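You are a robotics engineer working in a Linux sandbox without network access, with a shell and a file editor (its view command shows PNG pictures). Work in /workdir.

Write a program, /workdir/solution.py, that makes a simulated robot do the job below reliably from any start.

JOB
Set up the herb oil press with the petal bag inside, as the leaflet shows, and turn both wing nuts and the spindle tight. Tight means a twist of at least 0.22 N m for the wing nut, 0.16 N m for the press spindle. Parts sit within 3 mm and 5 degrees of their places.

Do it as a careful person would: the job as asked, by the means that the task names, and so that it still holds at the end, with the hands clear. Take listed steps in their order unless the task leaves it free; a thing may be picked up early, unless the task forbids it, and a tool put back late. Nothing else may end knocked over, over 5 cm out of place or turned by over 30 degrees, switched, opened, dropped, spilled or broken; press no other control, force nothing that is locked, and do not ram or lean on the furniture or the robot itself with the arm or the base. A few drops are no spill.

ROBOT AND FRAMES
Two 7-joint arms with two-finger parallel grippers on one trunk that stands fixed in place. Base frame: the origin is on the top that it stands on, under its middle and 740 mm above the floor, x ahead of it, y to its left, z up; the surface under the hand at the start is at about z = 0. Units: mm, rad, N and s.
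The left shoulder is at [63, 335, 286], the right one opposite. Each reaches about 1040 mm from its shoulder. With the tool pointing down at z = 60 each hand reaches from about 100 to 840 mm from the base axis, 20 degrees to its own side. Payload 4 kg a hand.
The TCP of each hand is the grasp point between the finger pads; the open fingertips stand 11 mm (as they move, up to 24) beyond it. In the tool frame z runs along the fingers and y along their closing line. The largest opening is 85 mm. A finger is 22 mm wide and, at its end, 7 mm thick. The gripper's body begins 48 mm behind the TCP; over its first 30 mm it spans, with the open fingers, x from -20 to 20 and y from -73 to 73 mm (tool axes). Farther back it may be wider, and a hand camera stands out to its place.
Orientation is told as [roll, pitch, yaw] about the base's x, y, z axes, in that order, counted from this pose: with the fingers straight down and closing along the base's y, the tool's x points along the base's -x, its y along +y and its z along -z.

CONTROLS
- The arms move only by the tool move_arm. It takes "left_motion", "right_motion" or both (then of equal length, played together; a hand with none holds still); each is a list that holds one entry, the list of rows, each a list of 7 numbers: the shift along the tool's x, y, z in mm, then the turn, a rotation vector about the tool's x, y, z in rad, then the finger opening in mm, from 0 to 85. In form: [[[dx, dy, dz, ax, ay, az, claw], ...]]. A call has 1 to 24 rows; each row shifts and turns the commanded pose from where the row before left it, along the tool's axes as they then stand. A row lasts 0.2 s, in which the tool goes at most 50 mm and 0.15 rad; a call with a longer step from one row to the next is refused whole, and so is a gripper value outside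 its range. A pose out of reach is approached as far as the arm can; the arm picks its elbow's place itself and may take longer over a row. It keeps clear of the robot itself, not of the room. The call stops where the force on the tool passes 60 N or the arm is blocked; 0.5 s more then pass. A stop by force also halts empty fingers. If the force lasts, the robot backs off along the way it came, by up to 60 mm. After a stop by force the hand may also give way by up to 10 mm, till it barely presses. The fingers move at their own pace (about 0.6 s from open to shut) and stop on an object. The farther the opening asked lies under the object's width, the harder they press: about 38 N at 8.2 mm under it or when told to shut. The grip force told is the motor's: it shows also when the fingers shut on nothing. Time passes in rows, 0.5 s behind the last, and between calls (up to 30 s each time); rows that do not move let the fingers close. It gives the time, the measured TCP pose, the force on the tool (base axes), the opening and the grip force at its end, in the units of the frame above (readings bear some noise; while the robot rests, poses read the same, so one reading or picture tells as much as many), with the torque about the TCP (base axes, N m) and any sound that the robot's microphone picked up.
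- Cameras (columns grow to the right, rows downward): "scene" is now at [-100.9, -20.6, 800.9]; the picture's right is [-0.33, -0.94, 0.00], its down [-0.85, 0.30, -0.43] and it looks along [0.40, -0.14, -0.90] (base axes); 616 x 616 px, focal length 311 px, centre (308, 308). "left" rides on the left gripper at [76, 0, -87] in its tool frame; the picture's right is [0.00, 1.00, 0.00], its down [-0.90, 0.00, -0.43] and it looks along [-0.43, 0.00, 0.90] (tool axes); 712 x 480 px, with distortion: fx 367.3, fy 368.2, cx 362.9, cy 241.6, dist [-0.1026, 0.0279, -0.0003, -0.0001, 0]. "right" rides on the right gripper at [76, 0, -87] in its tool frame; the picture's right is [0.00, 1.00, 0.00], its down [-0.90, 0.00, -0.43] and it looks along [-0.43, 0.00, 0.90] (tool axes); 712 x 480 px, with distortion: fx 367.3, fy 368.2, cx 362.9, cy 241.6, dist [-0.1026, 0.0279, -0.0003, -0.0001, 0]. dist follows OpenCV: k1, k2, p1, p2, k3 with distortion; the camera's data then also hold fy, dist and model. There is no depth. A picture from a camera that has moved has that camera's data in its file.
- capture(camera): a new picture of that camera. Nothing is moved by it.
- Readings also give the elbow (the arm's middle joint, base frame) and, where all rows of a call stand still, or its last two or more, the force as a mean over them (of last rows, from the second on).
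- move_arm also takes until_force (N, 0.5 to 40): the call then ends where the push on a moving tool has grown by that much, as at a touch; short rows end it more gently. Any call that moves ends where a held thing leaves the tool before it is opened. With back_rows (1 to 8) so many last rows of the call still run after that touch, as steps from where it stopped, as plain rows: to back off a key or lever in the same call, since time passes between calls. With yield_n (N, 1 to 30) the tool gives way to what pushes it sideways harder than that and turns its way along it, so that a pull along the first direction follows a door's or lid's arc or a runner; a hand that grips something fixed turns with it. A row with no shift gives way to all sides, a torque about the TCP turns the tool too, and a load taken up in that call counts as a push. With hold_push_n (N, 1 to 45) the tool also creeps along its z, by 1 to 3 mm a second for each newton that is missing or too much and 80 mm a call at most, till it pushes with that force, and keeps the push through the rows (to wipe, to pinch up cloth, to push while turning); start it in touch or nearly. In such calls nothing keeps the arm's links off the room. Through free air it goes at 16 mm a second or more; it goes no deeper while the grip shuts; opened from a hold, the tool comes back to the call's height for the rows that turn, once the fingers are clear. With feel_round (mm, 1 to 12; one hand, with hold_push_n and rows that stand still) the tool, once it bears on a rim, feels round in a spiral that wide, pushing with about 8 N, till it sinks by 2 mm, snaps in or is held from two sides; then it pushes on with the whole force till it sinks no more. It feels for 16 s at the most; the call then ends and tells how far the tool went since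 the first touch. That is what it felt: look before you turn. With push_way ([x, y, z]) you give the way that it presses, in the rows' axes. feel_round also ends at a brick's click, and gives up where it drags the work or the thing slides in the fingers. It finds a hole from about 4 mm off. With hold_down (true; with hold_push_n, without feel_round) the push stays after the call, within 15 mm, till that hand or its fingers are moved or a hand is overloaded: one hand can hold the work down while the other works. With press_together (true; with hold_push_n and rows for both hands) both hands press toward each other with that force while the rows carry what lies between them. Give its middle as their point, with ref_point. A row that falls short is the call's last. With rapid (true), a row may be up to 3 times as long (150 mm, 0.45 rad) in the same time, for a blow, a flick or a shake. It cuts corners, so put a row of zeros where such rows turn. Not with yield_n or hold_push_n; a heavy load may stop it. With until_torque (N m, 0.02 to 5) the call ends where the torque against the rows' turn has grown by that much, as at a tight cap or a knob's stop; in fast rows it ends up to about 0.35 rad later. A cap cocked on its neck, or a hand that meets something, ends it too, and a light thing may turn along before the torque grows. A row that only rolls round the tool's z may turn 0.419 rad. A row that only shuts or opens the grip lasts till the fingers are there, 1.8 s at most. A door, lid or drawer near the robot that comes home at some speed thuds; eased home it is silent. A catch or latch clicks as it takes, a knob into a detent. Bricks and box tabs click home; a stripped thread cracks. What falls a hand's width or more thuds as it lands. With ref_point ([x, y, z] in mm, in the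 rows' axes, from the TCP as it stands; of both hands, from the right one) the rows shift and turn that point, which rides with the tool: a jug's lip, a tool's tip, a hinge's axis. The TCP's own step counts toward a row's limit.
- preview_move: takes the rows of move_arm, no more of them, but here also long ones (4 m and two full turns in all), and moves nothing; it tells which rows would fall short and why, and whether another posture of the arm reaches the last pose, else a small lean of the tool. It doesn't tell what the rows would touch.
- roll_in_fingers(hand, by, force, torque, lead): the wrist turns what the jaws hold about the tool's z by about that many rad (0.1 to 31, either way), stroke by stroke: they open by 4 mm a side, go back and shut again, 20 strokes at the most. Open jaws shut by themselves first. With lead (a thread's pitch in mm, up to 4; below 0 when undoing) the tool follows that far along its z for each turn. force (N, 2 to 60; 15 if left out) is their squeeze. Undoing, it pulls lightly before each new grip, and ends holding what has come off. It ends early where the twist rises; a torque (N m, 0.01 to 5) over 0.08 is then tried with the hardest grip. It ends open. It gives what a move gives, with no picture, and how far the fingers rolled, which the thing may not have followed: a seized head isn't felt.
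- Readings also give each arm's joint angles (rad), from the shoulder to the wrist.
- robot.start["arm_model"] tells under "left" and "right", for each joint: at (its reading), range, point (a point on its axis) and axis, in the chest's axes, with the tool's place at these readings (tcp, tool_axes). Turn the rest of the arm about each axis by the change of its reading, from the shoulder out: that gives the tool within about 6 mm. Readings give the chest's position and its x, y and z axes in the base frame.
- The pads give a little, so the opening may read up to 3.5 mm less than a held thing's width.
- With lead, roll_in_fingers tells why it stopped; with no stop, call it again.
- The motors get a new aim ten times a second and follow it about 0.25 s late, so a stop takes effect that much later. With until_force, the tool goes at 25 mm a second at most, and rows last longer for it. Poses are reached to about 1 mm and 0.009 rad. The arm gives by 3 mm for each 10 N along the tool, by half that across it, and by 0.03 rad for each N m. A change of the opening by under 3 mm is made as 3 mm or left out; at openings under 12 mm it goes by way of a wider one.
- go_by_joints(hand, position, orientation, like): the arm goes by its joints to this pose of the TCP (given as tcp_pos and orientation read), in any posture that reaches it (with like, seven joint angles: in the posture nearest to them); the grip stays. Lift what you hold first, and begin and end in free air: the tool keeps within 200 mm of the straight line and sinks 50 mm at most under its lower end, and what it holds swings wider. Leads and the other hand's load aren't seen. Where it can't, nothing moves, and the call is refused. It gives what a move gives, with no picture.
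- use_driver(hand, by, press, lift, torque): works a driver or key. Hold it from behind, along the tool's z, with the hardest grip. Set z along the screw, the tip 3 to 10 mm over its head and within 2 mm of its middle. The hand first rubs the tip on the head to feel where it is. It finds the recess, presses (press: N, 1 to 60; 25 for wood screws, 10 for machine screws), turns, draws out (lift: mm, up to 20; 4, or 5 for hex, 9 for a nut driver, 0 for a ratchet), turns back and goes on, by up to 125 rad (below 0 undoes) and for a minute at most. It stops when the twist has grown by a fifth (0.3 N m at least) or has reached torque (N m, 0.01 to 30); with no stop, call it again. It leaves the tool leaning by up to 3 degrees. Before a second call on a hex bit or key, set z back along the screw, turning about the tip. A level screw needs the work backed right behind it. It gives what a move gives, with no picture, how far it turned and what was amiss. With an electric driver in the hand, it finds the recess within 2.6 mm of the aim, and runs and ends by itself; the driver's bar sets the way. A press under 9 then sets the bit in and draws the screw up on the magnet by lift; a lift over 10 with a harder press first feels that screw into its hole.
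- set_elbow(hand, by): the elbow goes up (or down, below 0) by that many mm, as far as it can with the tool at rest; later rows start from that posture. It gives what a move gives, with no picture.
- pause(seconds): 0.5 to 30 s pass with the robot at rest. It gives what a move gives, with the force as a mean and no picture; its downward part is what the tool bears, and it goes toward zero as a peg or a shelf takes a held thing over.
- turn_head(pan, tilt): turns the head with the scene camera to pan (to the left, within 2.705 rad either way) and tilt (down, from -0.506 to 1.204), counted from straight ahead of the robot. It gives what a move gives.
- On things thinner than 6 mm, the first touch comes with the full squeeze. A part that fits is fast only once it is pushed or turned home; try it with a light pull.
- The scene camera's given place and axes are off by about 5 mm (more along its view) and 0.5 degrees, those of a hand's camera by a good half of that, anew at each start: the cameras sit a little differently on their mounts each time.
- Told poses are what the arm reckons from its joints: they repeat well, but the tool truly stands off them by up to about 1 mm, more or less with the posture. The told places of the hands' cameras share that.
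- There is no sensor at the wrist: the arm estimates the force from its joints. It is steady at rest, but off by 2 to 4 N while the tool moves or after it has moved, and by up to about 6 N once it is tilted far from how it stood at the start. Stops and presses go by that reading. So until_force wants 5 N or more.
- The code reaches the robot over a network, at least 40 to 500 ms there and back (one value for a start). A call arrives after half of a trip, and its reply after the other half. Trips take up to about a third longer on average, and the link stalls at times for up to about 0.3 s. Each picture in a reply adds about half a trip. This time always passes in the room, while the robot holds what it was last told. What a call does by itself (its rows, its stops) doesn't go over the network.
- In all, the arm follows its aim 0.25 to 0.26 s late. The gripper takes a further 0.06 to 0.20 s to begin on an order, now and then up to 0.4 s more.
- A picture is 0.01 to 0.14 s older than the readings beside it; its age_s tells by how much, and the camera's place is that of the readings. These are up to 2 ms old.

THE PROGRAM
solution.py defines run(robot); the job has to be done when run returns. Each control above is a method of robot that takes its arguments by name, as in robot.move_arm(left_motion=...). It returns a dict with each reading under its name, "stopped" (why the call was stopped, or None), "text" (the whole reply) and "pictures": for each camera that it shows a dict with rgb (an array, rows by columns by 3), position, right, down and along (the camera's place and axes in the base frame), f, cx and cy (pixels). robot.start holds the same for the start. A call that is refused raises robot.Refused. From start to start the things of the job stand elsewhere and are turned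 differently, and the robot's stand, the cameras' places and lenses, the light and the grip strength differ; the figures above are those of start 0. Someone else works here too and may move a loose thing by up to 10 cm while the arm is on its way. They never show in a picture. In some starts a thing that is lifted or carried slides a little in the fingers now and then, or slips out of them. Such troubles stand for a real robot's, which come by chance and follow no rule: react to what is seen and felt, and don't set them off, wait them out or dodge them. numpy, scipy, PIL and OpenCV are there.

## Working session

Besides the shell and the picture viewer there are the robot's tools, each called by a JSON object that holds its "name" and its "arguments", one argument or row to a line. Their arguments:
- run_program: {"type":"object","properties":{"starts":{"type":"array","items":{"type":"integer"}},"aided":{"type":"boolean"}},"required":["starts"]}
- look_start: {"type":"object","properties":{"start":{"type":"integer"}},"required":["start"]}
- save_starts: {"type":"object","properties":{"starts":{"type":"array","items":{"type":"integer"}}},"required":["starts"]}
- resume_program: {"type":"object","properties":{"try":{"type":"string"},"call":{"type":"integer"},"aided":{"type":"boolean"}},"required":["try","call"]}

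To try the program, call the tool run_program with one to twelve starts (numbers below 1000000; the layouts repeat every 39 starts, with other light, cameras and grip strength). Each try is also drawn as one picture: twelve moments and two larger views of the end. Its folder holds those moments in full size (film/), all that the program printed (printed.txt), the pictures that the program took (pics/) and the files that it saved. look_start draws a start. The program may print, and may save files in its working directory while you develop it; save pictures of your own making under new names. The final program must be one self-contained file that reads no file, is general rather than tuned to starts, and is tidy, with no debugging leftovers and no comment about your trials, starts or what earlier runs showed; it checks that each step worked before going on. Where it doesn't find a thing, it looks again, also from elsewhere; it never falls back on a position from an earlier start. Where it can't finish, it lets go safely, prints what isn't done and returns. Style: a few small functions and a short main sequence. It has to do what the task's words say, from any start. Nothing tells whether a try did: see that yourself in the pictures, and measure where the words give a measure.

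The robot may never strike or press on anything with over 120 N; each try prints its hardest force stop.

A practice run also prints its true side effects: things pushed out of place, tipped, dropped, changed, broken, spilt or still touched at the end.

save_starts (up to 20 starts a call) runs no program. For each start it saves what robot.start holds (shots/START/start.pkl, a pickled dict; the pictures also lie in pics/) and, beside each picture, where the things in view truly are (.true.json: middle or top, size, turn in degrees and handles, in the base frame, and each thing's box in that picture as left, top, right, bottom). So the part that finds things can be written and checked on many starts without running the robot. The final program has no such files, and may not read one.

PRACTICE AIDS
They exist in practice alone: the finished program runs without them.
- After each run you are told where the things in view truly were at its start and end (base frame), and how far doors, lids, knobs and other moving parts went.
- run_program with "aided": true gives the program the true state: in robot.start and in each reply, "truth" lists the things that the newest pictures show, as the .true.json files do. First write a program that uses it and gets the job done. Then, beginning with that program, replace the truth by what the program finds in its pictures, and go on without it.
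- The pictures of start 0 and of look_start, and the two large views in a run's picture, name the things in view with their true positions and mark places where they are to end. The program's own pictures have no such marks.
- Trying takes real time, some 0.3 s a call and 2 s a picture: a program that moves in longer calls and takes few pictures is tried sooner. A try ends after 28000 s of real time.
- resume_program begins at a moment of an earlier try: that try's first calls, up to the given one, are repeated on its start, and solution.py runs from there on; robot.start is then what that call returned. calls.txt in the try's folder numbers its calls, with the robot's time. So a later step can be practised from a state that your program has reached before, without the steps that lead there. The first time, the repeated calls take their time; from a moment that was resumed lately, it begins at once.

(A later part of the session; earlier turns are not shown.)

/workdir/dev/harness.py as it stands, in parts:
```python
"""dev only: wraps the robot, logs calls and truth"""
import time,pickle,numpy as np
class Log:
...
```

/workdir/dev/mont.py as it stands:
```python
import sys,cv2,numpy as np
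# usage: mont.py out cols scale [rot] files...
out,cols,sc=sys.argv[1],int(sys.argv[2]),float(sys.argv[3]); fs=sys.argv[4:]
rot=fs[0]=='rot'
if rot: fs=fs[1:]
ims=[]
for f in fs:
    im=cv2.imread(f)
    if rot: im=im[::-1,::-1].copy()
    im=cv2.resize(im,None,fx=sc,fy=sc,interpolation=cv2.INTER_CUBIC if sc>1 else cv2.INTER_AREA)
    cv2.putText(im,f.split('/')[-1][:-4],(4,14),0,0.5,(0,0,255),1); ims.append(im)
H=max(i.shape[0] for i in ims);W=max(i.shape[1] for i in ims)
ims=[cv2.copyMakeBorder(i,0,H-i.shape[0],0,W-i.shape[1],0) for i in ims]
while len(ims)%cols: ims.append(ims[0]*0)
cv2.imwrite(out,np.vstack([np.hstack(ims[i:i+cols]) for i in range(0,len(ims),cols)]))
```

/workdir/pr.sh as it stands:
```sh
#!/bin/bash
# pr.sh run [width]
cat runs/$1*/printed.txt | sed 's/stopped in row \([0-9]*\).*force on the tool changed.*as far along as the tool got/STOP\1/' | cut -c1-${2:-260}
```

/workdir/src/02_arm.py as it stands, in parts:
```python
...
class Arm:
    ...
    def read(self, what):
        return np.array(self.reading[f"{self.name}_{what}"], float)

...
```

{"name": "run_program", "arguments": {
  "starts": [1,4,27,18],
  "aided": true
}}

```text
start 1: the program ran to its end; ended at 75 s after 36 calls; force stops 0; side effects: none; picture: runs/018_start1/film.png
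truly, at the start (base frame, mm): press base middle [238.0, 2.0, 70.0], turned -90.0 degrees; drip dish middle [198.0, 254.0, 22.0], turned -92.0 degrees; perforated cylinder middle [371.0, 385.0, 41.0], turned -10.0 degrees; petal bag middle [426.0, 286.0, 23.0], turned -108.0 degrees; wooden piston middle [342.0, 188.0, 32.0], turned 10.0 degrees; crossbar middle [344.0, -394.0, 21.0], turned -23.0 degrees; spacer sleeve middle [311.0, -119.0, 9.0], turned -180.0 degrees; spacer sleeve middle [260.0, -283.0, 34.0], turned 25.0 degrees; wing nut middle [188.0, -278.0, 21.0], turned 0.0 degrees; wing nut middle [290.0, -319.0, 18.0], turned 179.0 degrees; press spindle middle [388.0, -285.0, 20.0], turned -91.0 degrees; press leaflet middle [525.0, -1.0, 133.0], turned -89.0 degrees; dish board middle [259.0, 291.0, 5.0], turned -92.0 degrees; screw board middle [273.0, -278.0, 19.0], turned -90.0 degrees
truly, at the end (base frame, mm): press base middle [238.0, 2.0, 70.0], turned -90.0 degrees; drip dish middle [198.0, 254.0, 22.0], turned -92.0 degrees; perforated cylinder middle [371.0, 385.0, 41.0], turned -10.0 degrees; petal bag middle [426.0, 286.0, 23.0], turned -108.0 degrees; wooden piston middle [342.0, 188.0, 32.0], turned 10.0 degrees; crossbar middle [344.0, -394.0, 21.0], turned -23.0 degrees; spacer sleeve middle [311.0, -119.0, 9.0], turned -180.0 degrees; spacer sleeve middle [260.0, -283.0, 34.0], turned 25.0 degrees; wing nut middle [188.0, -278.0, 21.0], turned 0.0 degrees; wing nut middle [290.0, -319.0, 18.0], turned 179.0 degrees; press spindle middle [388.0, -285.0, 20.0], turned -91.0 degrees; press leaflet middle [525.0, -1.0, 133.0], turned -89.0 degrees; screw board middle [273.0, -278.0, 19.0], turned -90.0 degrees; dish board middle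 [259.0, 291.0, 5.0], turned -92.0 degrees; desk fan cord middle [371.0, 753.0, 171.0]
 op85.0/85.2 g0.0 q[0.7,0.3,-0.5,1.9,0.2,1.0,-2.4]   [1.6|21]
  #14 capture left  [0.8]
True [-1.08  0.29  1.89 -0.    0.96 -0.75]
  #15 t37.3 l 12  p[237.8,1.7,200.5] o[-0.002,0.0,2.805] F[-0.3,0.7,0.0] Tz0.09 op85.0/85.2 g0.1 q[0.4,0.4,-0.9,1.9,0.4,1.0,-1.1]   [1.9|23]
  #16 capture left  [0.7]
True [-1.08  0.29  1.89  0.    0.96  0.75]
  #17 t40.4 l 12  p[237.3,1.4,200.5] o[-0.002,0.003,1.312] F[-0.5,0.4,-0.2] Tz-0.1 op85.0/85.2 g0.0 q[0.2,0.6,-1.3,1.9,0.7,1.2,0.1]   [1.5|25]
  #18 capture left  [0.9]
True [-1.08  0.29  1.89  0.    0.96  2.25]
  #19 t43.5 l 12  p[238.0,1.8,200.8] o[-0.004,0.005,-0.192] F[-1.6,1.2,0.2] Tz-0.07 op85.0/85.2 g0.0 q[0.2,0.9,-1.7,1.9,0.9,1.4,1.3]   [1.7|28]
  #20 capture left  [0.7]
  #21 t49.0 l 24  p[328.3,367.2,395.1] o[0.0,0.005,3.009] F[-0.7,0.7,-1.7] Tz-0.06 op85.0/85.2 g0.1 q[-1.7,0.4,-2.0,1.7,0.3,1.6,-0.2]   [2.7|31]
  #22 t49.7 l 1  p[319.5,379.7,399.7] o[-0.007,0.004,-3.14] F[0.0,-0.4,0.4] Tz0.07 op85.0/85.2 g0.1 q[-1.8,0.4,-2.0,1.7,0.3,1.7,-0.3]   [0.7|32]
True [ 0.   -0.14  1.97  0.    1.31  1.89]
  #23 t53.3 r 15  p[304.1,-335.4,312.6] o[-0.001,0.0,1.251] F[1.2,2.2,0.8] Tz0.22 op85.0/85.2 g0.2 q[-0.3,-0.1,-0.2,2.0,-0.0,1.3,-1.8]   [1.7|34]
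  #24 capture right  [0.7]
True [ 0.21  0.06  1.77 -0.    1.3  -0.  ]
  #25 t57.2 r 16  p[382.3,-264.9,312.9] o[0.003,-0.002,-2.93] F[1.3,2.2,0.8] Tz-0.03 op85.0/85.2 g0.1 q[-0.1,0.1,-0.3,1.8,0.0,1.3,-0.0]   [1.9|36]
  #26 capture right  [0.8]
True [ 0.43 -0.14  1.97 -0.    1.31 -1.89]
  #27 t61.2 r 16  p[281.3,-233.9,312.8] o[0.002,-0.002,-0.826] F[-0.6,3.5,-1.7] Tz0.09 op85.0/85.2 g0.0 q[0.1,-0.2,-0.3,2.0,-0.0,1.3,2.0]   [2.1|39]
  #28 capture right  [0.7]
True [ 1.08  0.3   1.88 -0.    0.97 -2.25]
  #29 t64.2 r 8  p[238.8,1.4,201.8] o[0.004,0.002,0.187] F[1.4,2.4,2.1] Tz-0.08 op85.0/85.2 g0.1 q[0.5,0.4,-0.7,1.9,0.3,1.0,2.0]   [1.5|41]
  #30 capture right  [0.8]
True [ 1.08  0.3   1.88 -0.    0.97 -0.75]
  #31 t67.6 r 12  p[237.6,3.1,199.2] o[-0.002,0.002,-1.304] F[2.3,3.3,1.8] Tz0.04 op85.0/85.2 g0.2 q[0.8,0.3,-0.4,1.9,0.1,1.0,0.6]   [1.7|44]
  #32 capture right  [0.7]
True [1.08 0.3  1.88 0.   0.97 0.75]
  #33 t70.7 r 12  p[238.4,1.7,200.4] o[-0.002,0.0,-2.808] F[1.8,3.0,-0.1] Tz0.15 op85.0/85.2 g0.0 q[1.0,0.3,-0.1,1.9,0.0,1.0,-0.8]   [1.5|46]
  #34 capture right  [0.9]
True [1.08 0.3  1.88 0.   0.97 2.25]
  #35 t74.5 r 12  p[237.3,2.3,200.3] o[0.002,0.005,1.978] F[0.0,2.4,-0.9] Tz-0.09 op85.0/85.2 g0.0 q[1.3,0.3,0.2,1.9,-0.1,1.0,-2.2]   [1.8|49]
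  #36 capture right  [0.7]

start 4: the program ran to its end; ended at 83 s after 36 calls; force stops 0; side effects: none; picture: runs/018_start4/film.png
truly, at the start (base frame, mm): press base middle [238.0, -148.0, 70.0], turned -90.0 degrees; drip dish middle [209.0, 107.0, 22.0], turned -82.0 degrees; perforated cylinder middle [377.0, 260.0, 41.0], turned 104.0 degrees; petal bag middle [350.0, 143.0, 27.0], turned -111.0 degrees; wooden piston middle [296.0, 215.0, 32.0], turned -78.0 degrees; crossbar middle [273.0, -508.0, 24.0], turned 0.0 degrees; spacer sleeve middle [287.0, -580.0, 9.0], turned 0.0 degrees; spacer sleeve middle [451.0, -411.0, 9.0], turned -93.0 degrees; wing nut middle [281.0, -451.0, 18.0], turned 33.0 degrees; press spindle middle [384.0, -371.0, 25.0], turned -104.0 degrees; press leaflet middle [533.0, -165.0, 133.0], turned -89.0 degrees; screw board middle [273.0, -428.0, 19.0], turned -90.0 degrees; dish board middle [263.0, 155.0, 5.0], turned -82.0 degrees
truly, at the end (base frame, mm): press base middle [238.0, -148.0, 70.0], turned -90.0 degrees; drip dish middle [209.0, 107.0, 22.0], turned -82.0 degrees; perforated cylinder middle [377.0, 260.0, 41.0], turned 104.0 degrees; petal bag middle [350.0, 143.0, 27.0], turned -111.0 degrees; wooden piston middle [296.0, 215.0, 32.0], turned -78.0 degrees; crossbar middle [273.0, -508.0, 24.0], turned 0.0 degrees; spacer sleeve middle [287.0, -580.0, 9.0], turned 0.0 degrees; spacer sleeve middle [451.0, -411.0, 9.0], turned -93.0 degrees; wing nut middle [188.0, -428.0, 21.0], turned 0.0 degrees; wing nut middle [281.0, -451.0, 18.0], turned 33.0 degrees; press spindle middle [384.0, -371.0, 25.0], turned -104.0 degrees; press leaflet middle [533.0, -165.0, 133.0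], turned -89.0 degrees; desk fan cord middle [371.0, 603.0, 171.0]; screw board middle [273.0, -428.0, 19.0], turned -90.0 degrees; dish board middle [263.0, 155.0, 5.0], turned -82.0 degrees; desk fan plug middle [636.0, 560.0, 290.0], turned -90.0 degrees
1,0.6,-0.2,1.4,0.1,1.2,-2.3]   [1.7|23]
  #14 capture left  [0.8]
True [-1.22  0.57  1.43 -0.    1.14 -0.75]
  #15 t42.1 l 12  p[237.6,-147.6,199.5] o[-0.004,0.006,2.674] F[0.0,-3.3,0.0] Tz-0.08 op85.0/85.1 g0.1 q[0.9,0.6,-0.6,1.4,0.4,1.2,-1.0]   [1.9|26]
  #16 capture left  [0.9]
True [-1.22  0.57  1.43  0.    1.14  0.75]
  #17 t45.5 l 12  p[237.6,-148.4,199.8] o[0.0,0.005,1.162] F[-0.8,-1.7,2.2] Tz0.11 op85.0/85.1 g0.0 q[0.7,0.8,-1.0,1.4,0.6,1.3,0.3]   [1.5|28]
  #18 capture left  [0.7]
True [-1.22  0.57  1.43  0.    1.14  2.25]
  #19 t48.9 l 12  p[237.5,-148.3,200.0] o[-0.002,0.003,-0.331] F[-0.3,0.5,1.2] Tz0.13 op85.0/85.1 g0.1 q[0.6,0.9,-1.3,1.4,0.9,1.4,1.6]   [1.6|31]
  #20 capture left  [0.9]
  #21 t54.8 l 24  p[344.8,353.4,393.2] o[-0.002,0.004,2.874] F[1.1,-1.7,0.2] Tz0.09 op85.0/85.1 g0.1 q[-1.0,-0.1,-0.8,1.6,-0.1,1.6,0.5]   [2.8|34]
  #22 t55.9 l 2  p[319.7,379.6,399.1] o[0.0,0.001,-3.14] F[0.8,-2.9,0.7] Tz0.03 op85.0/85.1 g0.1 q[-1.1,-0.2,-0.8,1.7,-0.1,1.6,0.4]   [0.9|35]
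True [-0.54 -0.11  1.95  0.    1.31  1.9 ]
  #23 t60.4 r 19  p[277.5,-466.8,312.2] o[0.003,0.0,0.7] F[-0.3,-0.3,0.9] Tz-0.08 op85.0/85.1 g0.1 q[-0.5,-0.1,0.1,1.9,0.0,1.3,-1.9]   [2.2|37]
  #24 capture right  [1.0]
True [-0.34  0.09  1.75 -0.    1.31  0.  ]
  #25 t64.7 r 16  p[380.2,-446.8,313.7] o[0.0,-0.002,2.812] F[-1.3,0.1,-0.2] Tz0.0 op85.0/85.1 g0.0 q[-0.3,0.1,0.0,1.7,-0.0,1.3,0.0]   [1.9|40]
  #26 capture right  [0.8]
True [-0.13 -0.11  1.95 -0.    1.31 -1.9 ]
  #27 t69.0 r 16  p[311.6,-369.2,313.5] o[0.005,-0.005,-1.379] F[-0.8,0.7,-1.2] Tz-0.02 op85.0/85.1 g0.0 q[-0.2,-0.1,-0.0,2.0,-0.0,1.3,1.9]   [2.0|43]
  #28 capture right  [0.9]
True [ 0.81  0.03  2.21 -0.    0.89 -2.25]
  #29 t72.2 r 10  p[238.5,-147.4,198.8] o[0.002,0.0,-0.091] F[0.4,-1.8,-1.1] Tz-0.06 op85.0/85.1 g0.1 q[0.3,0.0,-0.5,2.2,0.0,0.9,2.2]   [1.6|46]
  #30 capture right  [0.8]
True [ 0.81  0.03  2.21 -0.    0.89 -0.75]
  #31 t75.6 r 12  p[238.3,-148.1,200.7] o[-0.003,-0.002,-1.592] F[-0.4,1.1,0.3] Tz-0.15 op85.0/85.1 g0.0 q[0.3,0.0,-0.5,2.2,0.0,0.9,0.7]   [1.7|48]
  #32 capture right  [0.9]
True [0.81 0.03 2.21 0.   0.89 0.75]
  #33 t79.0 r 12  p[238.4,-148.6,199.8] o[0.0,0.002,-3.086] F[0.1,-0.2,-1.2] Tz-0.07 op85.0/85.1 g0.0 q[0.4,0.0,-0.4,2.2,0.0,0.9,-0.8]   [1.6|51]
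  #34 capture right  [0.8]
True [0.81 0.03 2.21 0.   0.89 2.25]
  #35 t82.4 r 12  p[238.1,-147.7,199.4] o[0.0,-0.002,1.702] F[-0.3,0.3,0.0] Tz-0.05 op85.0/85.1 g0.2 q[0.4,0.0,-0.3,2.2,0.0,0.9,-2.2]   [1.5|53]
  #36 capture right  [1.0]

start 27: the program ran to its end; ended at 84 s after 35 calls; force stops 0; side effects: none; picture: runs/018_start27/film.png
truly, at the start (base frame, mm): press base middle [326.0, 46.0, 70.0], turned -6.0 degrees; drip dish middle [281.0, 297.0, 22.0], turned -90.0 degrees; perforated cylinder middle [384.0, 394.0, 41.0], turned -6.0 degrees; petal bag middle [465.0, 496.0, 23.0], turned -5.0 degrees; wooden piston middle [402.0, 270.0, 32.0], turned -70.0 degrees; crossbar middle [373.0, -308.0, 24.0], turned 0.0 degrees; spacer sleeve middle [387.0, -270.0, 34.0], turned -178.0 degrees; spacer sleeve middle [402.0, -123.0, 34.0], turned -179.0 degrees; wing nut middle [436.0, -259.0, 18.0], turned 103.0 degrees; wing nut middle [419.0, -166.0, 18.0], turned 163.0 degrees; press spindle middle [483.0, -100.0, 21.0], turned 85.0 degrees; dish board middle [341.0, 337.0, 5.0], turned -90.0 degrees; press leaflet middle [631.0, 12.0, 133.0], turned -90.0 degrees; screw board middle [373.0, -228.0, 19.0], turned -90.0 degrees
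truly, at the end (base frame, mm): press base middle [326.0, 46.0, 70.0], turned -6.0 degrees; drip dish middle [281.0, 297.0, 22.0], turned -90.0 degrees; perforated cylinder middle [384.0, 394.0, 41.0], turned -6.0 degrees; petal bag middle [465.0, 496.0, 23.0], turned -5.0 degrees; wooden piston middle [402.0, 270.0, 32.0], turned -70.0 degrees; crossbar middle [373.0, -308.0, 24.0], turned 0.0 degrees; spacer sleeve middle [387.0, -270.0, 34.0], turned -178.0 degrees; spacer sleeve middle [402.0, -123.0, 34.0], turned -179.0 degrees; wing nut middle [436.0, -259.0, 18.0], turned 103.0 degrees; wing nut middle [419.0, -166.0, 18.0], turned 163.0 degrees; press spindle middle [483.0, -100.0, 21.0], turned 85.0 degrees; press leaflet middle [631.0, 12.0, 133.0], turned -90.0 degrees; screw board middle [373.0, -228.0, 19.0], turned -90.0 degrees; dish board middle [341.0, 337.0, 5.0], turned -90.0 degrees
ure left  [0.9]
True [-0.82  0.32  1.84 -0.    0.98 -2.25]
  #13 t37.7 l 9  p[325.7,45.3,198.7] o[-0.003,0.007,-1.711] F[1.4,2.3,-0.2] Tz0.04 op85.0/85.1 g0.1 q[0.8,0.3,-0.0,1.8,0.0,1.0,-2.3]   [1.5|22]
  #14 capture left  [0.8]
True [-0.82  0.32  1.84 -0.    0.98 -0.75]
  #15 t41.5 l 12  p[326.4,46.9,199.9] o[0.005,-0.002,3.07] F[-0.1,1.3,0.6] Tz0.01 op85.0/85.1 g0.0 q[0.5,0.3,-0.3,1.8,0.1,1.0,-0.9]   [1.7|25]
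  #16 capture left  [1.0]
True [-0.82  0.32  1.84  0.    0.98  0.75]
  #17 t45.5 l 12  p[325.9,45.1,200.9] o[-0.005,-0.003,1.572] F[-0.6,0.9,-1.2] Tz-0.08 op85.0/85.1 g0.1 q[0.3,0.4,-0.7,1.8,0.3,1.0,0.4]   [1.7|28]
  #18 capture left  [0.9]
True [-0.82  0.32  1.84  0.    0.98  2.25]
  #19 t49.4 l 12  p[326.2,47.0,199.2] o[-0.005,0.003,0.071] F[-0.3,0.8,-0.5] Tz-0.05 op85.0/85.1 g0.1 q[0.1,0.5,-1.1,1.8,0.5,1.1,1.7]   [1.7|30]
  #20 capture left  [1.0]
  #21 t55.5 l 23  p[319.5,379.2,401.3] o[-0.002,0.005,-3.14] F[-0.3,0.4,-0.7] Tz0.12 op85.0/85.1 g0.1 q[-0.7,-0.1,-0.4,1.7,-0.0,1.6,0.3]   [2.8|34]
True [0.13 0.09 1.75 0.   1.31 1.95]
  #22 t59.4 r 14  p[396.2,-291.5,312.5] o[0.005,-0.004,1.316] F[-0.1,-1.4,1.9] Tz0.2 op85.0/85.1 g0.2 q[-0.1,0.1,-0.2,1.7,0.0,1.3,-2.0]   [2.1|36]
  #23 capture right  [0.8]
True [ 0.28  0.29  1.5  -0.    1.36 -0.  ]
  #24 t64.1 r 16  p[468.2,-217.3,313.7] o[0.006,-0.002,-2.853] F[-0.8,-0.4,2.0] Tz0.07 op85.0/85.1 g0.1 q[-0.1,0.3,-0.5,1.5,0.2,1.4,-0.1]   [2.0|39]
  #25 capture right  [1.0]
True [ 0.43  0.09  1.75 -0.    1.31 -1.95]
  #26 t68.8 r 16  p[367.9,-192.4,312.5] o[0.005,-0.002,-0.763] F[1.0,1.3,2.1] Tz0.0 op85.0/85.1 g0.1 q[-0.4,0.2,-0.9,1.7,0.1,1.3,1.8]   [2.0|42]
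  #27 capture right  [0.8]
True [ 0.96  0.47  1.61 -0.    1.07 -2.25]
  #28 t71.9 r 7  p[325.7,46.7,200.4] o[0.0,0.002,0.068] F[0.0,-0.8,0.5] Tz0.0 op85.0/85.1 g0.1 q[0.4,0.6,-0.9,1.6,0.6,1.2,1.8]   [1.4|44]
  #29 capture right  [0.9]
True [ 0.96  0.47  1.61 -0.    1.07 -0.75]
  #30 t75.8 r 12  p[326.8,45.7,200.9] o[-0.004,0.002,-1.435] F[-0.8,-0.4,1.9] Tz0.07 op85.0/85.1 g0.0 q[0.6,0.5,-0.6,1.6,0.3,1.1,0.5]   [1.9|47]
  #31 capture right  [1.1]
True [0.96 0.47 1.61 0.   1.07 0.75]
  #32 t79.7 r 12  p[325.9,46.5,199.5] o[-0.003,0.002,-2.927] F[-1.0,0.0,1.4] Tz0.06 op85.0/85.1 g0.2 q[0.8,0.5,-0.2,1.6,0.1,1.1,-0.8]   [1.9|50]
  #33 capture right  [0.9]
True [0.96 0.47 1.61 0.   1.07 2.25]
  #34 t83.6 r 12  p[325.4,46.0,199.6] o[0.0,0.002,1.843] F[-0.9,0.0,0.8] Tz0.02 op85.0/85.1 g0.0 q[1.1,0.5,0.2,1.6,-0.1,1.1,-2.2]   [1.8|53]
  #35 capture right  [1.0]

start 18: the program crashed; ended at 2 s after 1 calls; force stops 0; side effects: none; picture: runs/018_start18/film.png
truly, at the start (base frame, mm): press base middle [238.0, -148.0, 70.0], turned -90.0 degrees; drip dish middle [200.0, 92.0, 22.0], turned -82.0 degrees; perforated cylinder middle [403.0, 155.0, 38.0], turned -118.0 degrees; petal bag middle [299.0, 247.0, 27.0], turned 68.0 degrees; wooden piston middle [380.0, 41.0, 32.0], turned -178.0 degrees; crossbar middle [306.0, -510.0, 23.0], turned 78.0 degrees; spacer sleeve middle [368.0, -430.0, 34.0], turned -63.0 degrees; spacer sleeve middle [376.0, -533.0, 34.0], turned 95.0 degrees; wing nut middle [416.0, -472.0, 9.0], turned -13.0 degrees; press spindle middle [355.0, -352.0, 25.0], turned 64.0 degrees; press leaflet middle [534.0, -163.0, 133.0], turned -90.0 degrees; screw board middle [269.0, -429.0, 19.0], turned -86.0 degrees
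truly, at the end (base frame, mm): press base middle [238.0, -148.0, 70.0], turned -90.0 degrees; drip dish middle [200.0, 92.0, 22.0], turned -82.0 degrees; perforated cylinder middle [403.0, 155.0, 38.0], turned -118.0 degrees; petal bag middle [299.0, 247.0, 27.0], turned 68.0 degrees; wooden piston middle [380.0, 41.0, 32.0], turned -178.0 degrees; crossbar middle [306.0, -510.0, 23.0], turned 78.0 degrees; spacer sleeve middle [368.0, -430.0, 34.0], turned -63.0 degrees; spacer sleeve middle [376.0, -533.0, 34.0], turned 95.0 degrees; wing nut middle [416.0, -472.0, 9.0], turned -13.0 degrees; press spindle middle [355.0, -352.0, 25.0], turned 64.0 degrees; press leaflet middle [534.0, -163.0, 133.0], turned -90.0 degrees; screw board middle [269.0, -429.0, 19.0], turned -86.0 degrees
  #1 t1.4 l 3  p[538.7,-62.7,371.8] o[-0.005,-0.004,-0.002] F[2.7,0.4,-1.0] Tz0.07 op85.0/85.1 g0.1 q[0.7,0.9,0.1,0.1,-0.1,2.1,2.5]   [0.8|1]
Traceback (most recent call last):
  File "solution.py", line 516, in run
    homes=[park(a) for a in arms]
           ~~~~^^^
  File "solution.py", line 503, in park
    arm.straight(raised(arm.tool,max(1,400-arm.tool[2,3])),45)
    ~~~~~~~~~~~~^^^^^^^^^^^^^^^^^^^^^^^^^^^^^^^^^^^^^^^^^^^^^^
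  File "solution.py", line 293, in straight
    self.follow(line(self.tool, goal, step))
    ~~~~~~~~~~~^^^^^^^^^^^^^^^^^^^^^^^^^^^^^
  File "solution.py", line 290, in follow
    raise Trouble(f"the {self.name} arm did not get through: {stopped or 'it fell short'}")
<run_path>.Trouble: the left arm did not get through: it fell short
```

```bash
cd /workdir; ls runs; ./pr.sh 018 220
```

```text
002_start1
004_start35
005_start35
006_start35
007_start35
008_start35
009_start35
010_start35
011_start35
012_start35
013_start35
014_start35
015_start35
016_start35
017_start35
018_start1
018_start18
018_start27
018_start4
  #1 t1.2 l 3  p[443.0,123.4,400.4] o[-0.002,-0.004,-0.002] F[-1.8,-0.1,-1.0] Tz0.02 op85.0/85.2 g0.0 q[0.1,0.4,-0.7,1.2,0.2,1.7,2.4]   [0.7|1]
  #2 t8.4 l go_by_joints {'position': [320.0,380.0,400.0],'orientation': [0.0,0.0,3.14],'like': [-0.17,-0.12,0.0,1.67,0.0,1.59,0.17]} p[320.0,380.0,399.3] o[-0.002,0.0,-3.141] F[0.7,-0.9,0.3] Tz0.1 op/85.2 g0.1 q[-0.2,-0
  #3 t9.4 r 2  p[426.4,-172.6,399.9] o[0.002,-0.002,-0.002] F[0.9,3.9,-0.5] Tz-0.11 op85.0/85.2 g0.1 q[-0.2,0.3,-0.8,1.3,0.2,1.6,2.5]   [0.9|5]
  #4 t16.9 r go_by_joints {'position': [320.0,-380.0,400.0],'orientation': [0.0,0.0,3.14],'like': [-0.17,-0.12,0.0,1.67,0.0,1.59,0.17]} p[320.2,-379.8,400.3] o[0.0,0.0,-3.138] F[1.5,2.2,-0.2] Tz0.05 op/85.2 g0.0 q[-0.2,-
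  #5 t18.0 r turn_head {'pan': 0,'tilt': 1.1} p[320.3,-379.7,400.2] o[0.0,0.0,-3.138] F[1.5,2.2,-0.3] Tz0.04 op/85.2 g0.1 q[-0.2,-0.1,0.0,1.7,0.0,1.6,0.2]   [0.8|10]
  #6 capture scene  [0.6]
True [-0.42 -0.14  1.97  0.    1.31  1.89]
  #7 t22.3 l 18  p[282.9,237.2,313.9] o[-0.002,0.004,0.836] F[0.4,1.4,1.0] Tz-0.06 op85.0/85.2 g0.1 q[0.2,-0.1,-0.1,2.0,-0.0,1.3,2.0]   [2.1|12]
  #8 capture left  [0.8]
True [-0.2   0.06  1.78  0.    1.3   0.  ]
  #9 t26.2 l 16  p[381.8,270.4,312.8] o[0.003,-0.002,2.946] F[-0.8,-1.2,0.2] Tz0.11 op85.0/85.2 g0.0 q[0.1,0.1,-0.1,1.8,0.0,1.3,0.0]   [2.1|15]
  #10 capture left  [0.9]
True [ 0.01 -0.14  1.97 -0.    1.31 -1.89]
  #11 t30.1 l 16  p[303.9,339.5,314.1] o[0.007,-0.003,-1.241] F[0.8,0.0,-0.9] Tz-0.11 op85.0/85.2 g0.0 q[-0.1,-0.1,-0.0,2.0,-0.0,1.3,-1.8]   [2.0|18]
  #12 capture left  [0.7]
True [-1.08  0.29  1.89 -0.    0.96 -2.25]
  #13 t33.3 l 9  p[237.2,3.1,198.2] o[-0.005,0.002,-1.971] F[-0.1,0.7,-0.3] Tz-0.02 op85.0/85.2 g0.0 q[0.7,0.3,-0.5,1.9,0.2,1.0,-2.4]   [1.6|21]
  #14 capture left  [0.8]
True [-1.08  0.29  1.89 -0.    0.96 -0.75]
  #15 t37.3 l 12  p[237.8,1.7,200.5] o[-0.002,0.0,2.805] F[-0.3,0.7,0.0] Tz0.09 op85.0/85.2 g0.1 q[0.4,0.4,-0.9,1.9,0.4,1.0,-1.1]   [1.9|23]
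  #16 capture left  [0.7]
True [-1.08  0.29  1.89  0.    0.96  0.75]
  #17 t40.4 l 12  p[237.3,1.4,200.5] o[-0.002,0.003,1.312] F[-0.5,0.4,-0.2] Tz-0.1 op85.0/85.2 g0.0 q[0.2,0.6,-1.3,1.9,0.7,1.2,0.1]   [1.5|25]
  #18 capture left  [0.9]
True [-1.08  0.29  1.89  0.    0.96  2.25]
  #19 t43.5 l 12  p[238.0,1.8,200.8] o[-0.004,0.005,-0.192] F[-1.6,1.2,0.2] Tz-0.07 op85.0/85.2 g0.0 q[0.2,0.9,-1.7,1.9,0.9,1.4,1.3]   [1.7|28]
  #20 capture left  [0.7]
  #21 t49.0 l 24  p[328.3,367.2,395.1] o[0.0,0.005,3.009] F[-0.7,0.7,-1.7] Tz-0.06 op85.0/85.2 g0.1 q[-1.7,0.4,-2.0,1.7,0.3,1.6,-0.2]   [2.7|31]
  #22 t49.7 l 1  p[319.5,379.7,399.7] o[-0.007,0.004,-3.14] F[0.0,-0.4,0.4] Tz0.07 op85.0/85.2 g0.1 q[-1.8,0.4,-2.0,1.7,0.3,1.7,-0.3]   [0.7|32]
True [ 0.   -0.14  1.97  0.    1.31  1.89]
  #23 t53.3 r 15  p[304.1,-335.4,312.6] o[-0.001,0.0,1.251] F[1.2,2.2,0.8] Tz0.22 op85.0/85.2 g0.2 q[-0.3,-0.1,-0.2,2.0,-0.0,1.3,-1.8]   [1.7|34]
  #24 capture right  [0.7]
True [ 0.21  0.06  1.77 -0.    1.3  -0.  ]
  #25 t57.2 r 16  p[382.3,-264.9,312.9] o[0.003,-0.002,-2.93] F[1.3,2.2,0.8] Tz-0.03 op85.0/85.2 g0.1 q[-0.1,0.1,-0.3,1.8,0.0,1.3,-0.0]   [1.9|36]
  #26 capture right  [0.8]
True [ 0.43 -0.14  1.97 -0.    1.31 -1.89]
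  #27 t61.2 r 16  p[281.3,-233.9,312.8] o[0.002,-0.002,-0.826] F[-0.6,3.5,-1.7] Tz0.09 op85.0/85.2 g0.0 q[0.1,-0.2,-0.3,2.0,-0.0,1.3,2.0]   [2.1|39]
  #28 capture right  [0.7]
True [ 1.08  0.3   1.88 -0.    0.97 -2.25]
  #29 t64.2 r 8  p[238.8,1.4,201.8] o[0.004,0.002,0.187] F[1.4,2.4,2.1] Tz-0.08 op85.0/85.2 g0.1 q[0.5,0.4,-0.7,1.9,0.3,1.0,2.0]   [1.5|41]
  #30 capture right  [0.8]
True [ 1.08  0.3   1.88 -0.    0.97 -0.75]
  #31 t67.6 r 12  p[237.6,3.1,199.2] o[-0.002,0.002,-1.304] F[2.3,3.3,1.8] Tz0.04 op85.0/85.2 g0.2 q[0.8,0.3,-0.4,1.9,0.1,1.0,0.6]   [1.7|44]
  #32 capture right  [0.7]
True [1.08 0.3  1.88 0.   0.97 0.75]
  #33 t70.7 r 12  p[238.4,1.7,200.4] o[-0.002,0.0,-2.808] F[1.8,3.0,-0.1] Tz0.15 op85.0/85.2 g0.0 q[1.0,0.3,-0.1,1.9,0.0,1.0,-0.8]   [1.5|46]
  #34 capture right  [0.9]
True [1.08 0.3  1.88 0.   0.97 2.25]
  #35 t74.5 r 12  p[237.3,2.3,200.3] o[0.002,0.005,1.978] F[0.0,2.4,-0.9] Tz-0.09 op85.0/85.2 g0.0 q[1.3,0.3,0.2,1.9,-0.1,1.0,-2.2]   [1.8|49]
  #36 capture right  [0.7]
  #1 t1.4 l 3  p[538.7,-62.7,371.8] o[-0.005,-0.004,-0.002] F[2.7,0.4,-1.0] Tz0.07 op85.0/85.1 g0.1 q[0.7,0.9,0.1,0.1,-0.1,2.1,2.5]   [0.8|1]
Traceback (most recent call last):
  File "solution.py", line 516, in run
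    homes=[park(a) for a in arms]
           ~~~~^^^
  File "solution.py", line 503, in park
    arm.straight(raised(arm.tool,max(1,400-arm.tool[2,3])),45)
    ~~~~~~~~~~~~^^^^^^^^^^^^^^^^^^^^^^^^^^^^^^^^^^^^^^^^^^^^^^
  File "solution.py", line 293, in straight
    self.follow(line(self.tool, goal, step))
    ~~~~~~~~~~~^^^^^^^^^^^^^^^^^^^^^^^^^^^^^
  File "solution.py", line 290, in follow
    raise Trouble(f"the {self.name} arm did not get through: {stopped or 'it fell short'}")
<run_path>.Trouble: the left arm did not get through: it fell short
  #1 t1.5 l 4  p[469.0,274.2,400.1] o[0.0,-0.002,0.0] F[-0.4,1.5,-1.7] Tz0.1 op85.0/85.1 g0.1 q[-0.6,0.4,-1.1,1.3,0.4,1.7,2.7]   [0.8|1]
  #2 t9.7 l go_by_joints {'position': [320.0,380.0,400.0],'orientation': [0.0,0.0,3.14],'like': [-0.17,-0.11,0.0,1.67,0.0,1.59,0.17]} p[320.1,379.8,399.9] o[0.0,-0.003,-3.14] F[-1.3,0.3,0.5] Tz0.04 op/85.1 g0.0 q[-0.2,-0
  #3 t11.0 r 2  p[426.4,-171.5,400.4] o[0.002,-0.003,0.0] F[-0.1,-0.8,0.5] Tz0.07 op85.0/85.1 g0.0 q[-0.2,0.3,-0.8,1.3,0.2,1.6,2.5]   [1.0|6]
  #4 t18.9 r go_by_joints {'position': [320.0,-380.0,400.0],'orientation': [0.0,0.0,3.14],'like': [-0.17,-0.12,0.0,1.67,0.0,1.59,0.17]} p[319.7,-380.2,400.0] o[0.003,0.002,-3.14] F[0.7,0.5,1.7] Tz-0.01 op/85.1 g0.1 q[-0.
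  #5 t20.4 r turn_head {'pan': 0,'tilt': 1.1} p[319.8,-380.1,400.0] o[0.005,0.0,-3.14] F[0.7,0.5,1.7] Tz-0.02 op/85.1 g0.2 q[-0.2,-0.1,-0.0,1.7,0.0,1.6,0.2]   [0.9|11]
  #6 capture scene  [0.8]
True [-0.18  0.06  1.78  0.    1.3   1.94]
  #7 t25.0 l 16  p[379.6,274.7,313.4] o[0.004,-0.004,1.014] F[-1.5,1.7,0.8] Tz0.05 op85.0/85.1 g0.0 q[0.1,0.1,-0.1,1.8,0.0,1.3,1.9]   [2.0|14]
  #8 capture left  [0.8]
True [-0.02  0.26  1.54  0.    1.35  0.  ]
  #9 t29.7 l 16  p[471.3,324.8,313.3] o[0.009,0.002,3.121] F[-0.8,-0.4,-0.3] Tz0.05 op85.0/85.1 g0.0 q[0.1,0.2,0.1,1.6,-0.0,1.3,0.1]   [2.3|17]
  #10 capture left  [1.1]
True [ 0.13  0.06  1.78 -0.    1.3  -1.94]
  #11 t34.3 l 16  p[382.0,379.2,312.6] o[0.004,-0.002,-1.068] F[-0.3,-0.3,-1.6] Tz0.11 op85.0/85.1 g0.1 q[0.2,0.0,0.4,1.8,-0.0,1.3,-1.9]   [2.0|20]
  #12 capture left  [0.9]
True [-0.82  0.32  1.84 -0.    0.98 -2.25]
  #13 t37.7 l 9  p[325.7,45.3,198.7] o[-0.003,0.007,-1.711] F[1.4,2.3,-0.2] Tz0.04 op85.0/85.1 g0.1 q[0.8,0.3,-0.0,1.8,0.0,1.0,-2.3]   [1.5|22]
  #14 capture left  [0.8]
True [-0.82  0.32  1.84 -0.    0.98 -0.75]
  #15 t41.5 l 12  p[326.4,46.9,199.9] o[0.005,-0.002,3.07] F[-0.1,1.3,0.6] Tz0.01 op85.0/85.1 g0.0 q[0.5,0.3,-0.3,1.8,0.1,1.0,-0.9]   [1.7|25]
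  #16 capture left  [1.0]
True [-0.82  0.32  1.84  0.    0.98  0.75]
  #17 t45.5 l 12  p[325.9,45.1,200.9] o[-0.005,-0.003,1.572] F[-0.6,0.9,-1.2] Tz-0.08 op85.0/85.1 g0.1 q[0.3,0.4,-0.7,1.8,0.3,1.0,0.4]   [1.7|28]
  #18 capture left  [0.9]
True [-0.82  0.32  1.84  0.    0.98  2.25]
  #19 t49.4 l 12  p[326.2,47.0,199.2] o[-0.005,0.003,0.071] F[-0.3,0.8,-0.5] Tz-0.05 op85.0/85.1 g0.1 q[0.1,0.5,-1.1,1.8,0.5,1.1,1.7]   [1.7|30]
  #20 capture left  [1.0]
  #21 t55.5 l 23  p[319.5,379.2,401.3] o[-0.002,0.005,-3.14] F[-0.3,0.4,-0.7] Tz0.12 op85.0/85.1 g0.1 q[-0.7,-0.1,-0.4,1.7,-0.0,1.6,0.3]   [2.8|34]
True [0.13 0.09 1.75 0.   1.31 1.95]
  #22 t59.4 r 14  p[396.2,-291.5,312.5] o[0.005,-0.004,1.316] F[-0.1,-1.4,1.9] Tz0.2 op85.0/85.1 g0.2 q[-0.1,0.1,-0.2,1.7,0.0,1.3,-2.0]   [2.1|36]
  #23 capture right  [0.8]
True [ 0.28  0.29  1.5  -0.    1.36 -0.  ]
  #24 t64.1 r 16  p[468.2,-217.3,313.7] o[0.006,-0.002,-2.853] F[-0.8,-0.4,2.0] Tz0.07 op85.0/85.1 g0.1 q[-0.1,0.3,-0.5,1.5,0.2,1.4,-0.1]   [2.0|39]
  #25 capture right  [1.0]
True [ 0.43  0.09  1.75 -0.    1.31 -1.95]
  #26 t68.8 r 16  p[367.9,-192.4,312.5] o[0.005,-0.002,-0.763] F[1.0,1.3,2.1] Tz0.0 op85.0/85.1 g0.1 q[-0.4,0.2,-0.9,1.7,0.1,1.3,1.8]   [2.0|42]
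  #27 capture right  [0.8]
True [ 0.96  0.47  1.61 -0.    1.07 -2.25]
  #28 t71.9 r 7  p[325.7,46.7,200.4] o[0.0,0.002,0.068] F[0.0,-0.8,0.5] Tz0.0 op85.0/85.1 g0.1 q[0.4,0.6,-0.9,1.6,0.6,1.2,1.8]   [1.4|44]
  #29 capture right  [0.9]
True [ 0.96  0.47  1.61 -0.    1.07 -0.75]
  #30 t75.8 r 12  p[326.8,45.7,200.9] o[-0.004,0.002,-1.435] F[-0.8,-0.4,1.9] Tz0.07 op85.0/85.1 g0.0 q[0.6,0.5,-0.6,1.6,0.3,1.1,0.5]   [1.9|47]
  #31 capture right  [1.1]
True [0.96 0.47 1.61 0.   1.07 0.75]
  #32 t79.7 r 12  p[325.9,46.5,199.5] o[-0.003,0.002,-2.927] F[-1.0,0.0,1.4] Tz0.06 op85.0/85.1 g0.2 q[0.8,0.5,-0.2,1.6,0.1,1.1,-0.8]   [1.9|50]
  #33 capture right  [0.9]
True [0.96 0.47 1.61 0.   1.07 2.25]
  #34 t83.6 r 12  p[325.4,46.0,199.6] o[0.0,0.002,1.843] F[-0.9,0.0,0.8] Tz0.02 op85.0/85.1 g0.0 q[1.1,0.5,0.2,1.6,-0.1,1.1,-2.2]   [1.8|53]
  #35 capture right  [1.0]
  #1 t1.7 l 3  p[540.4,-26.4,399.0] o[-0.005,-0.004,-0.002] F[0.0,-1.1,-1.8] Tz0.06 op85.0/85.1 g0.0 q[0.6,0.9,-0.0,0.2,0.0,2.1,2.5]   [0.9|1]
  #2 t9.3 l go_by_joints {'position': [320.0,380.0,400.0],'orientation': [0.0,0.0,3.14],'like': [-0.17,-0.13,0.0,1.68,0.0,1.59,0.17]} p[319.6,379.6,400.0] o[0.0,0.002,-3.138] F[0.5,-1.0,2.1] Tz0.22 op/85.1 g0.1 q[-0.2,-0
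  #3 t10.8 r 4  p[460.6,-594.3,400.1] o[-0.004,-0.001,0.0] F[0.7,1.1,-0.4] Tz0.08 op85.0/85.1 g0.0 q[-0.3,0.4,0.4,1.1,-0.2,1.7,-2.4]   [1.1|6]
  #4 t19.2 r go_by_joints {'position': [320.0,-380.0,400.0],'orientation': [0.0,0.0,3.14],'like': [-0.17,-0.12,0.0,1.67,0.0,1.59,0.17]} p[319.7,-380.1,400.2] o[0.0,0.0,3.142] F[0.1,1.2,-1.0] Tz-0.03 op/85.1 g0.0 q[-0.1,-
  #5 t20.6 r turn_head {'pan': 0,'tilt': 1.1} p[319.8,-380.2,400.3] o[0.0,0.0,3.14] F[0.1,1.3,-0.9] Tz-0.03 op/85.1 g0.0 q[-0.1,-0.1,0.0,1.7,0.0,1.6,0.2]   [0.8|11]
  #6 capture scene  [0.7]
True [-0.83  0.    1.84  0.    1.3   1.93]
  #7 t25.8 l 21  p[265.9,110.0,313.0] o[-0.002,0.003,0.372] F[1.9,-0.2,0.3] Tz0.13 op85.0/85.1 g0.0 q[0.4,0.0,-0.4,1.8,0.0,1.3,2.0]   [2.5|14]
  #8 capture left  [1.0]
True [-0.66  0.2   1.61  0.    1.33  0.  ]
  #9 t30.1 l 16  p[370.8,95.6,312.5] o[0.0,-0.004,2.489] F[-2.5,-2.6,0.3] Tz0.13 op85.0/85.1 g0.0 q[0.5,0.2,-0.2,1.6,0.0,1.3,-0.0]   [2.0|17]
  #10 capture left  [0.8]
True [-0.49  0.    1.84 -0.    1.3  -1.93]
  #11 t34.3 l 16  p[331.0,192.0,312.8] o[0.005,0.0,-1.7] F[-1.5,-3.5,1.3] Tz0.1 op85.0/85.1 g0.0 q[0.5,0.0,-0.0,1.8,0.0,1.3,-1.9]   [2.1|20]
  #12 capture left  [1.0]
True [-1.22  0.57  1.43 -0.    1.14 -2.25]
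  #13 t37.9 l 9  p[236.6,-147.5,200.9] o[-0.007,-0.002,-2.122] F[0.4,-1.5,2.0] Tz0.01 op85.0/85.1 g0.0 q[1.1,0.6,-0.2,1.4,0.1,1.2,-2.3]   [1.7|23]
  #14 capture left  [0.8]
True [-1.22  0.57  1.43 -0.    1.14 -0.75]
  #15 t42.1 l 12  p[237.6,-147.6,199.5] o[-0.004,0.006,2.674] F[0.0,-3.3,0.0] Tz-0.08 op85.0/85.1 g0.1 q[0.9,0.6,-0.6,1.4,0.4,1.2,-1.0]   [1.9|26]
  #16 capture left  [0.9]
True [-1.22  0.57  1.43  0.    1.14  0.75]
  #17 t45.5 l 12  p[237.6,-148.4,199.8] o[0.0,0.005,1.162] F[-0.8,-1.7,2.2] Tz0.11 op85.0/85.1 g0.0 q[0.7,0.8,-1.0,1.4,0.6,1.3,0.3]   [1.5|28]
  #18 capture left  [0.7]
True [-1.22  0.57  1.43  0.    1.14  2.25]
  #19 t48.9 l 12  p[237.5,-148.3,200.0] o[-0.002,0.003,-0.331] F[-0.3,0.5,1.2] Tz0.13 op85.0/85.1 g0.1 q[0.6,0.9,-1.3,1.4,0.9,1.4,1.6]   [1.6|31]
  #20 capture left  [0.9]
  #21 t54.8 l 24  p[344.8,353.4,393.2] o[-0.002,0.004,2.874] F[1.1,-1.7,0.2] Tz0.09 op85.0/85.1 g0.1 q[-1.0,-0.1,-0.8,1.6,-0.1,1.6,0.5]   [2.8|34]
  #22 t55.9 l 2  p[319.7,379.6,399.1] o[0.0,0.001,-3.14] F[0.8,-2.9,0.7] Tz0.03 op85.0/85.1 g0.1 q[-1.1,-0.2,-0.8,1.7,-0.1,1.6,0.4]   [0.9|35]
True [-0.54 -0.11  1.95  0.    1.31  1.9 ]
  #23 t60.4 r 19  p[277.5,-466.8,312.2] o[0.003,0.0,0.7] F[-0.3,-0.3,0.9] Tz-0.08 op85.0/85.1 g0.1 q[-0.5,-0.1,0.1,1.9,0.0,1.3,-1.9]   [2.2|37]
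  #24 capture right  [1.0]
True [-0.34  0.09  1.75 -0.    1.31  0.  ]
  #25 t64.7 r 16  p[380.2,-446.8,313.7] o[0.0,-0.002,2.812] F[-1.3,0.1,-0.2] Tz0.0 op85.0/85.1 g0.0 q[-0.3,0.1,0.0,1.7,-0.0,1.3,0.0]   [1.9|40]
  #26 capture right  [0.8]
True [-0.13 -0.11  1.95 -0.    1.31 -1.9 ]
  #27 t69.0 r 16  p[311.6,-369.2,313.5] o[0.005,-0.005,-1.379] F[-0.8,0.7,-1.2] Tz-0.02 op85.0/85.1 g0.0 q[-0.2,-0.1,-0.0,2.0,-0.0,1.3,1.9]   [2.0|43]
  #28 capture right  [0.9]
True [ 0.81  0.03  2.21 -0.    0.89 -2.25]
  #29 t72.2 r 10  p[238.5,-147.4,198.8] o[0.002,0.0,-0.091] F[0.4,-1.8,-1.1] Tz-0.06 op85.0/85.1 g0.1 q[0.3,0.0,-0.5,2.2,0.0,0.9,2.2]   [1.6|46]
  #30 capture right  [0.8]
True [ 0.81  0.03  2.21 -0.    0.89 -0.75]
  #31 t75.6 r 12  p[238.3,-148.1,200.7] o[-0.003,-0.002,-1.592] F[-0.4,1.1,0.3] Tz-0.15 op85.0/85.1 g0.0 q[0.3,0.0,-0.5,2.2,0.0,0.9,0.7]   [1.7|48]
  #32 capture right  [0.9]
True [0.81 0.03 2.21 0.   0.89 0.75]
  #33 t79.0 r 12  p[238.4,-148.6,199.8] o[0.0,0.002,-3.086] F[0.1,-0.2,-1.2] Tz-0.07 op85.0/85.1 g0.0 q[0.4,0.0,-0.4,2.2,0.0,0.9,-0.8]   [1.6|51]
  #34 capture right  [0.8]
True [0.81 0.03 2.21 0.   0.89 2.25]
  #35 t82.4 r 12  p[238.1,-147.7,199.4] o[0.0,-0.002,1.702] F[-0.3,0.3,0.0] Tz-0.05 op85.0/85.1 g0.2 q[0.4,0.0,-0.3,2.2,0.0,0.9,-2.2]   [1.5|53]
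  #36 capture right  [1.0]
```

```bash
cd /workdir
python3 - <<'EOF'
import re
s=open('dev/harness.py').read()
s=s.replace('import time,pickle,numpy as np','import time,pickle,numpy as np,builtins\nOUT=open("log.txt","a")\ndef print(*a,**k): builtins.print(*a,file=OUT,flush=True)')
open('dev/harness.py','w').write(s)
EOF
sed -i 's#printed.txt#log.txt#' pr.sh
d=runs/018_start1/pics; python3 dev/mont.py v/a.png 3 0.85 $d/006_scene.png $d/008_left.png $d/010_left.png $d/012_left.png $d/014_left.png $d/016_left.png $d/024_right.png $d/026_right.png $d/028_right.png
```

```text
[ WARN:0@0.008] global loadsave.cpp:275 findDecoder imread_('runs/018_start1/pics/006_scene.png'): can't open/read file: check file path/integrity
Traceback (most recent call last):
  File "/workdir/dev/mont.py", line 10, in <module>
    im=cv2.resize(im,None,fx=sc,fy=sc,interpolation=cv2.INTER_CUBIC if sc>1 else cv2.INTER_AREA)
cv2.error: OpenCV(4.12.0) /io/opencv/modules/imgproc/src/resize.cpp:4208: error: (-215:Assertion failed) !ssize.empty() in function 'resize'
```

View /workdir/v/a.png

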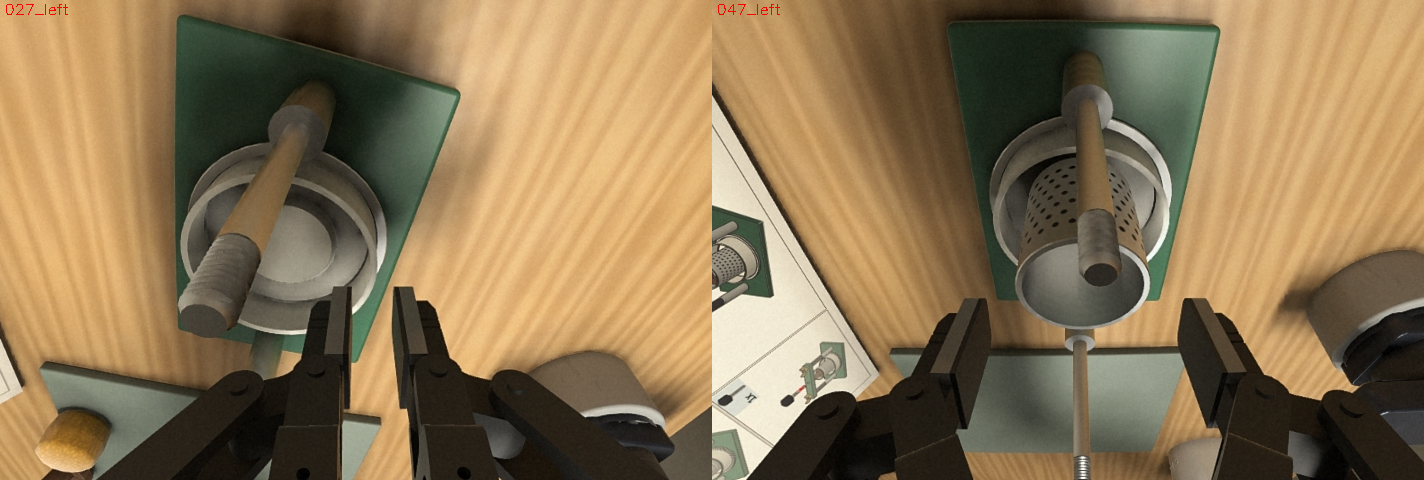

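```bash
cd /workdir && d=runs/018_start1/pics; ls $d | grep png | tr '\n' ' '; f=($(ls $d/*.png | grep -v 000_)); python3 dev/mont.py v/a.png 3 0.85 ${f[0]} ${f[1]} ${f[2]} ${f[3]} ${f[4]} ${f[5]} ${f[8]} ${f[9]} ${f[10]}
```

```text
000_left.png 000_right.png 000_scene.png 008_scene.png 010_left.png 013_left.png 015_left.png 018_left.png 020_left.png 023_left.png 025_left.png 030_right.png 033_right.png 035_right.png 038_right.png 040_right.png 043_right.png 045_right.png 
```

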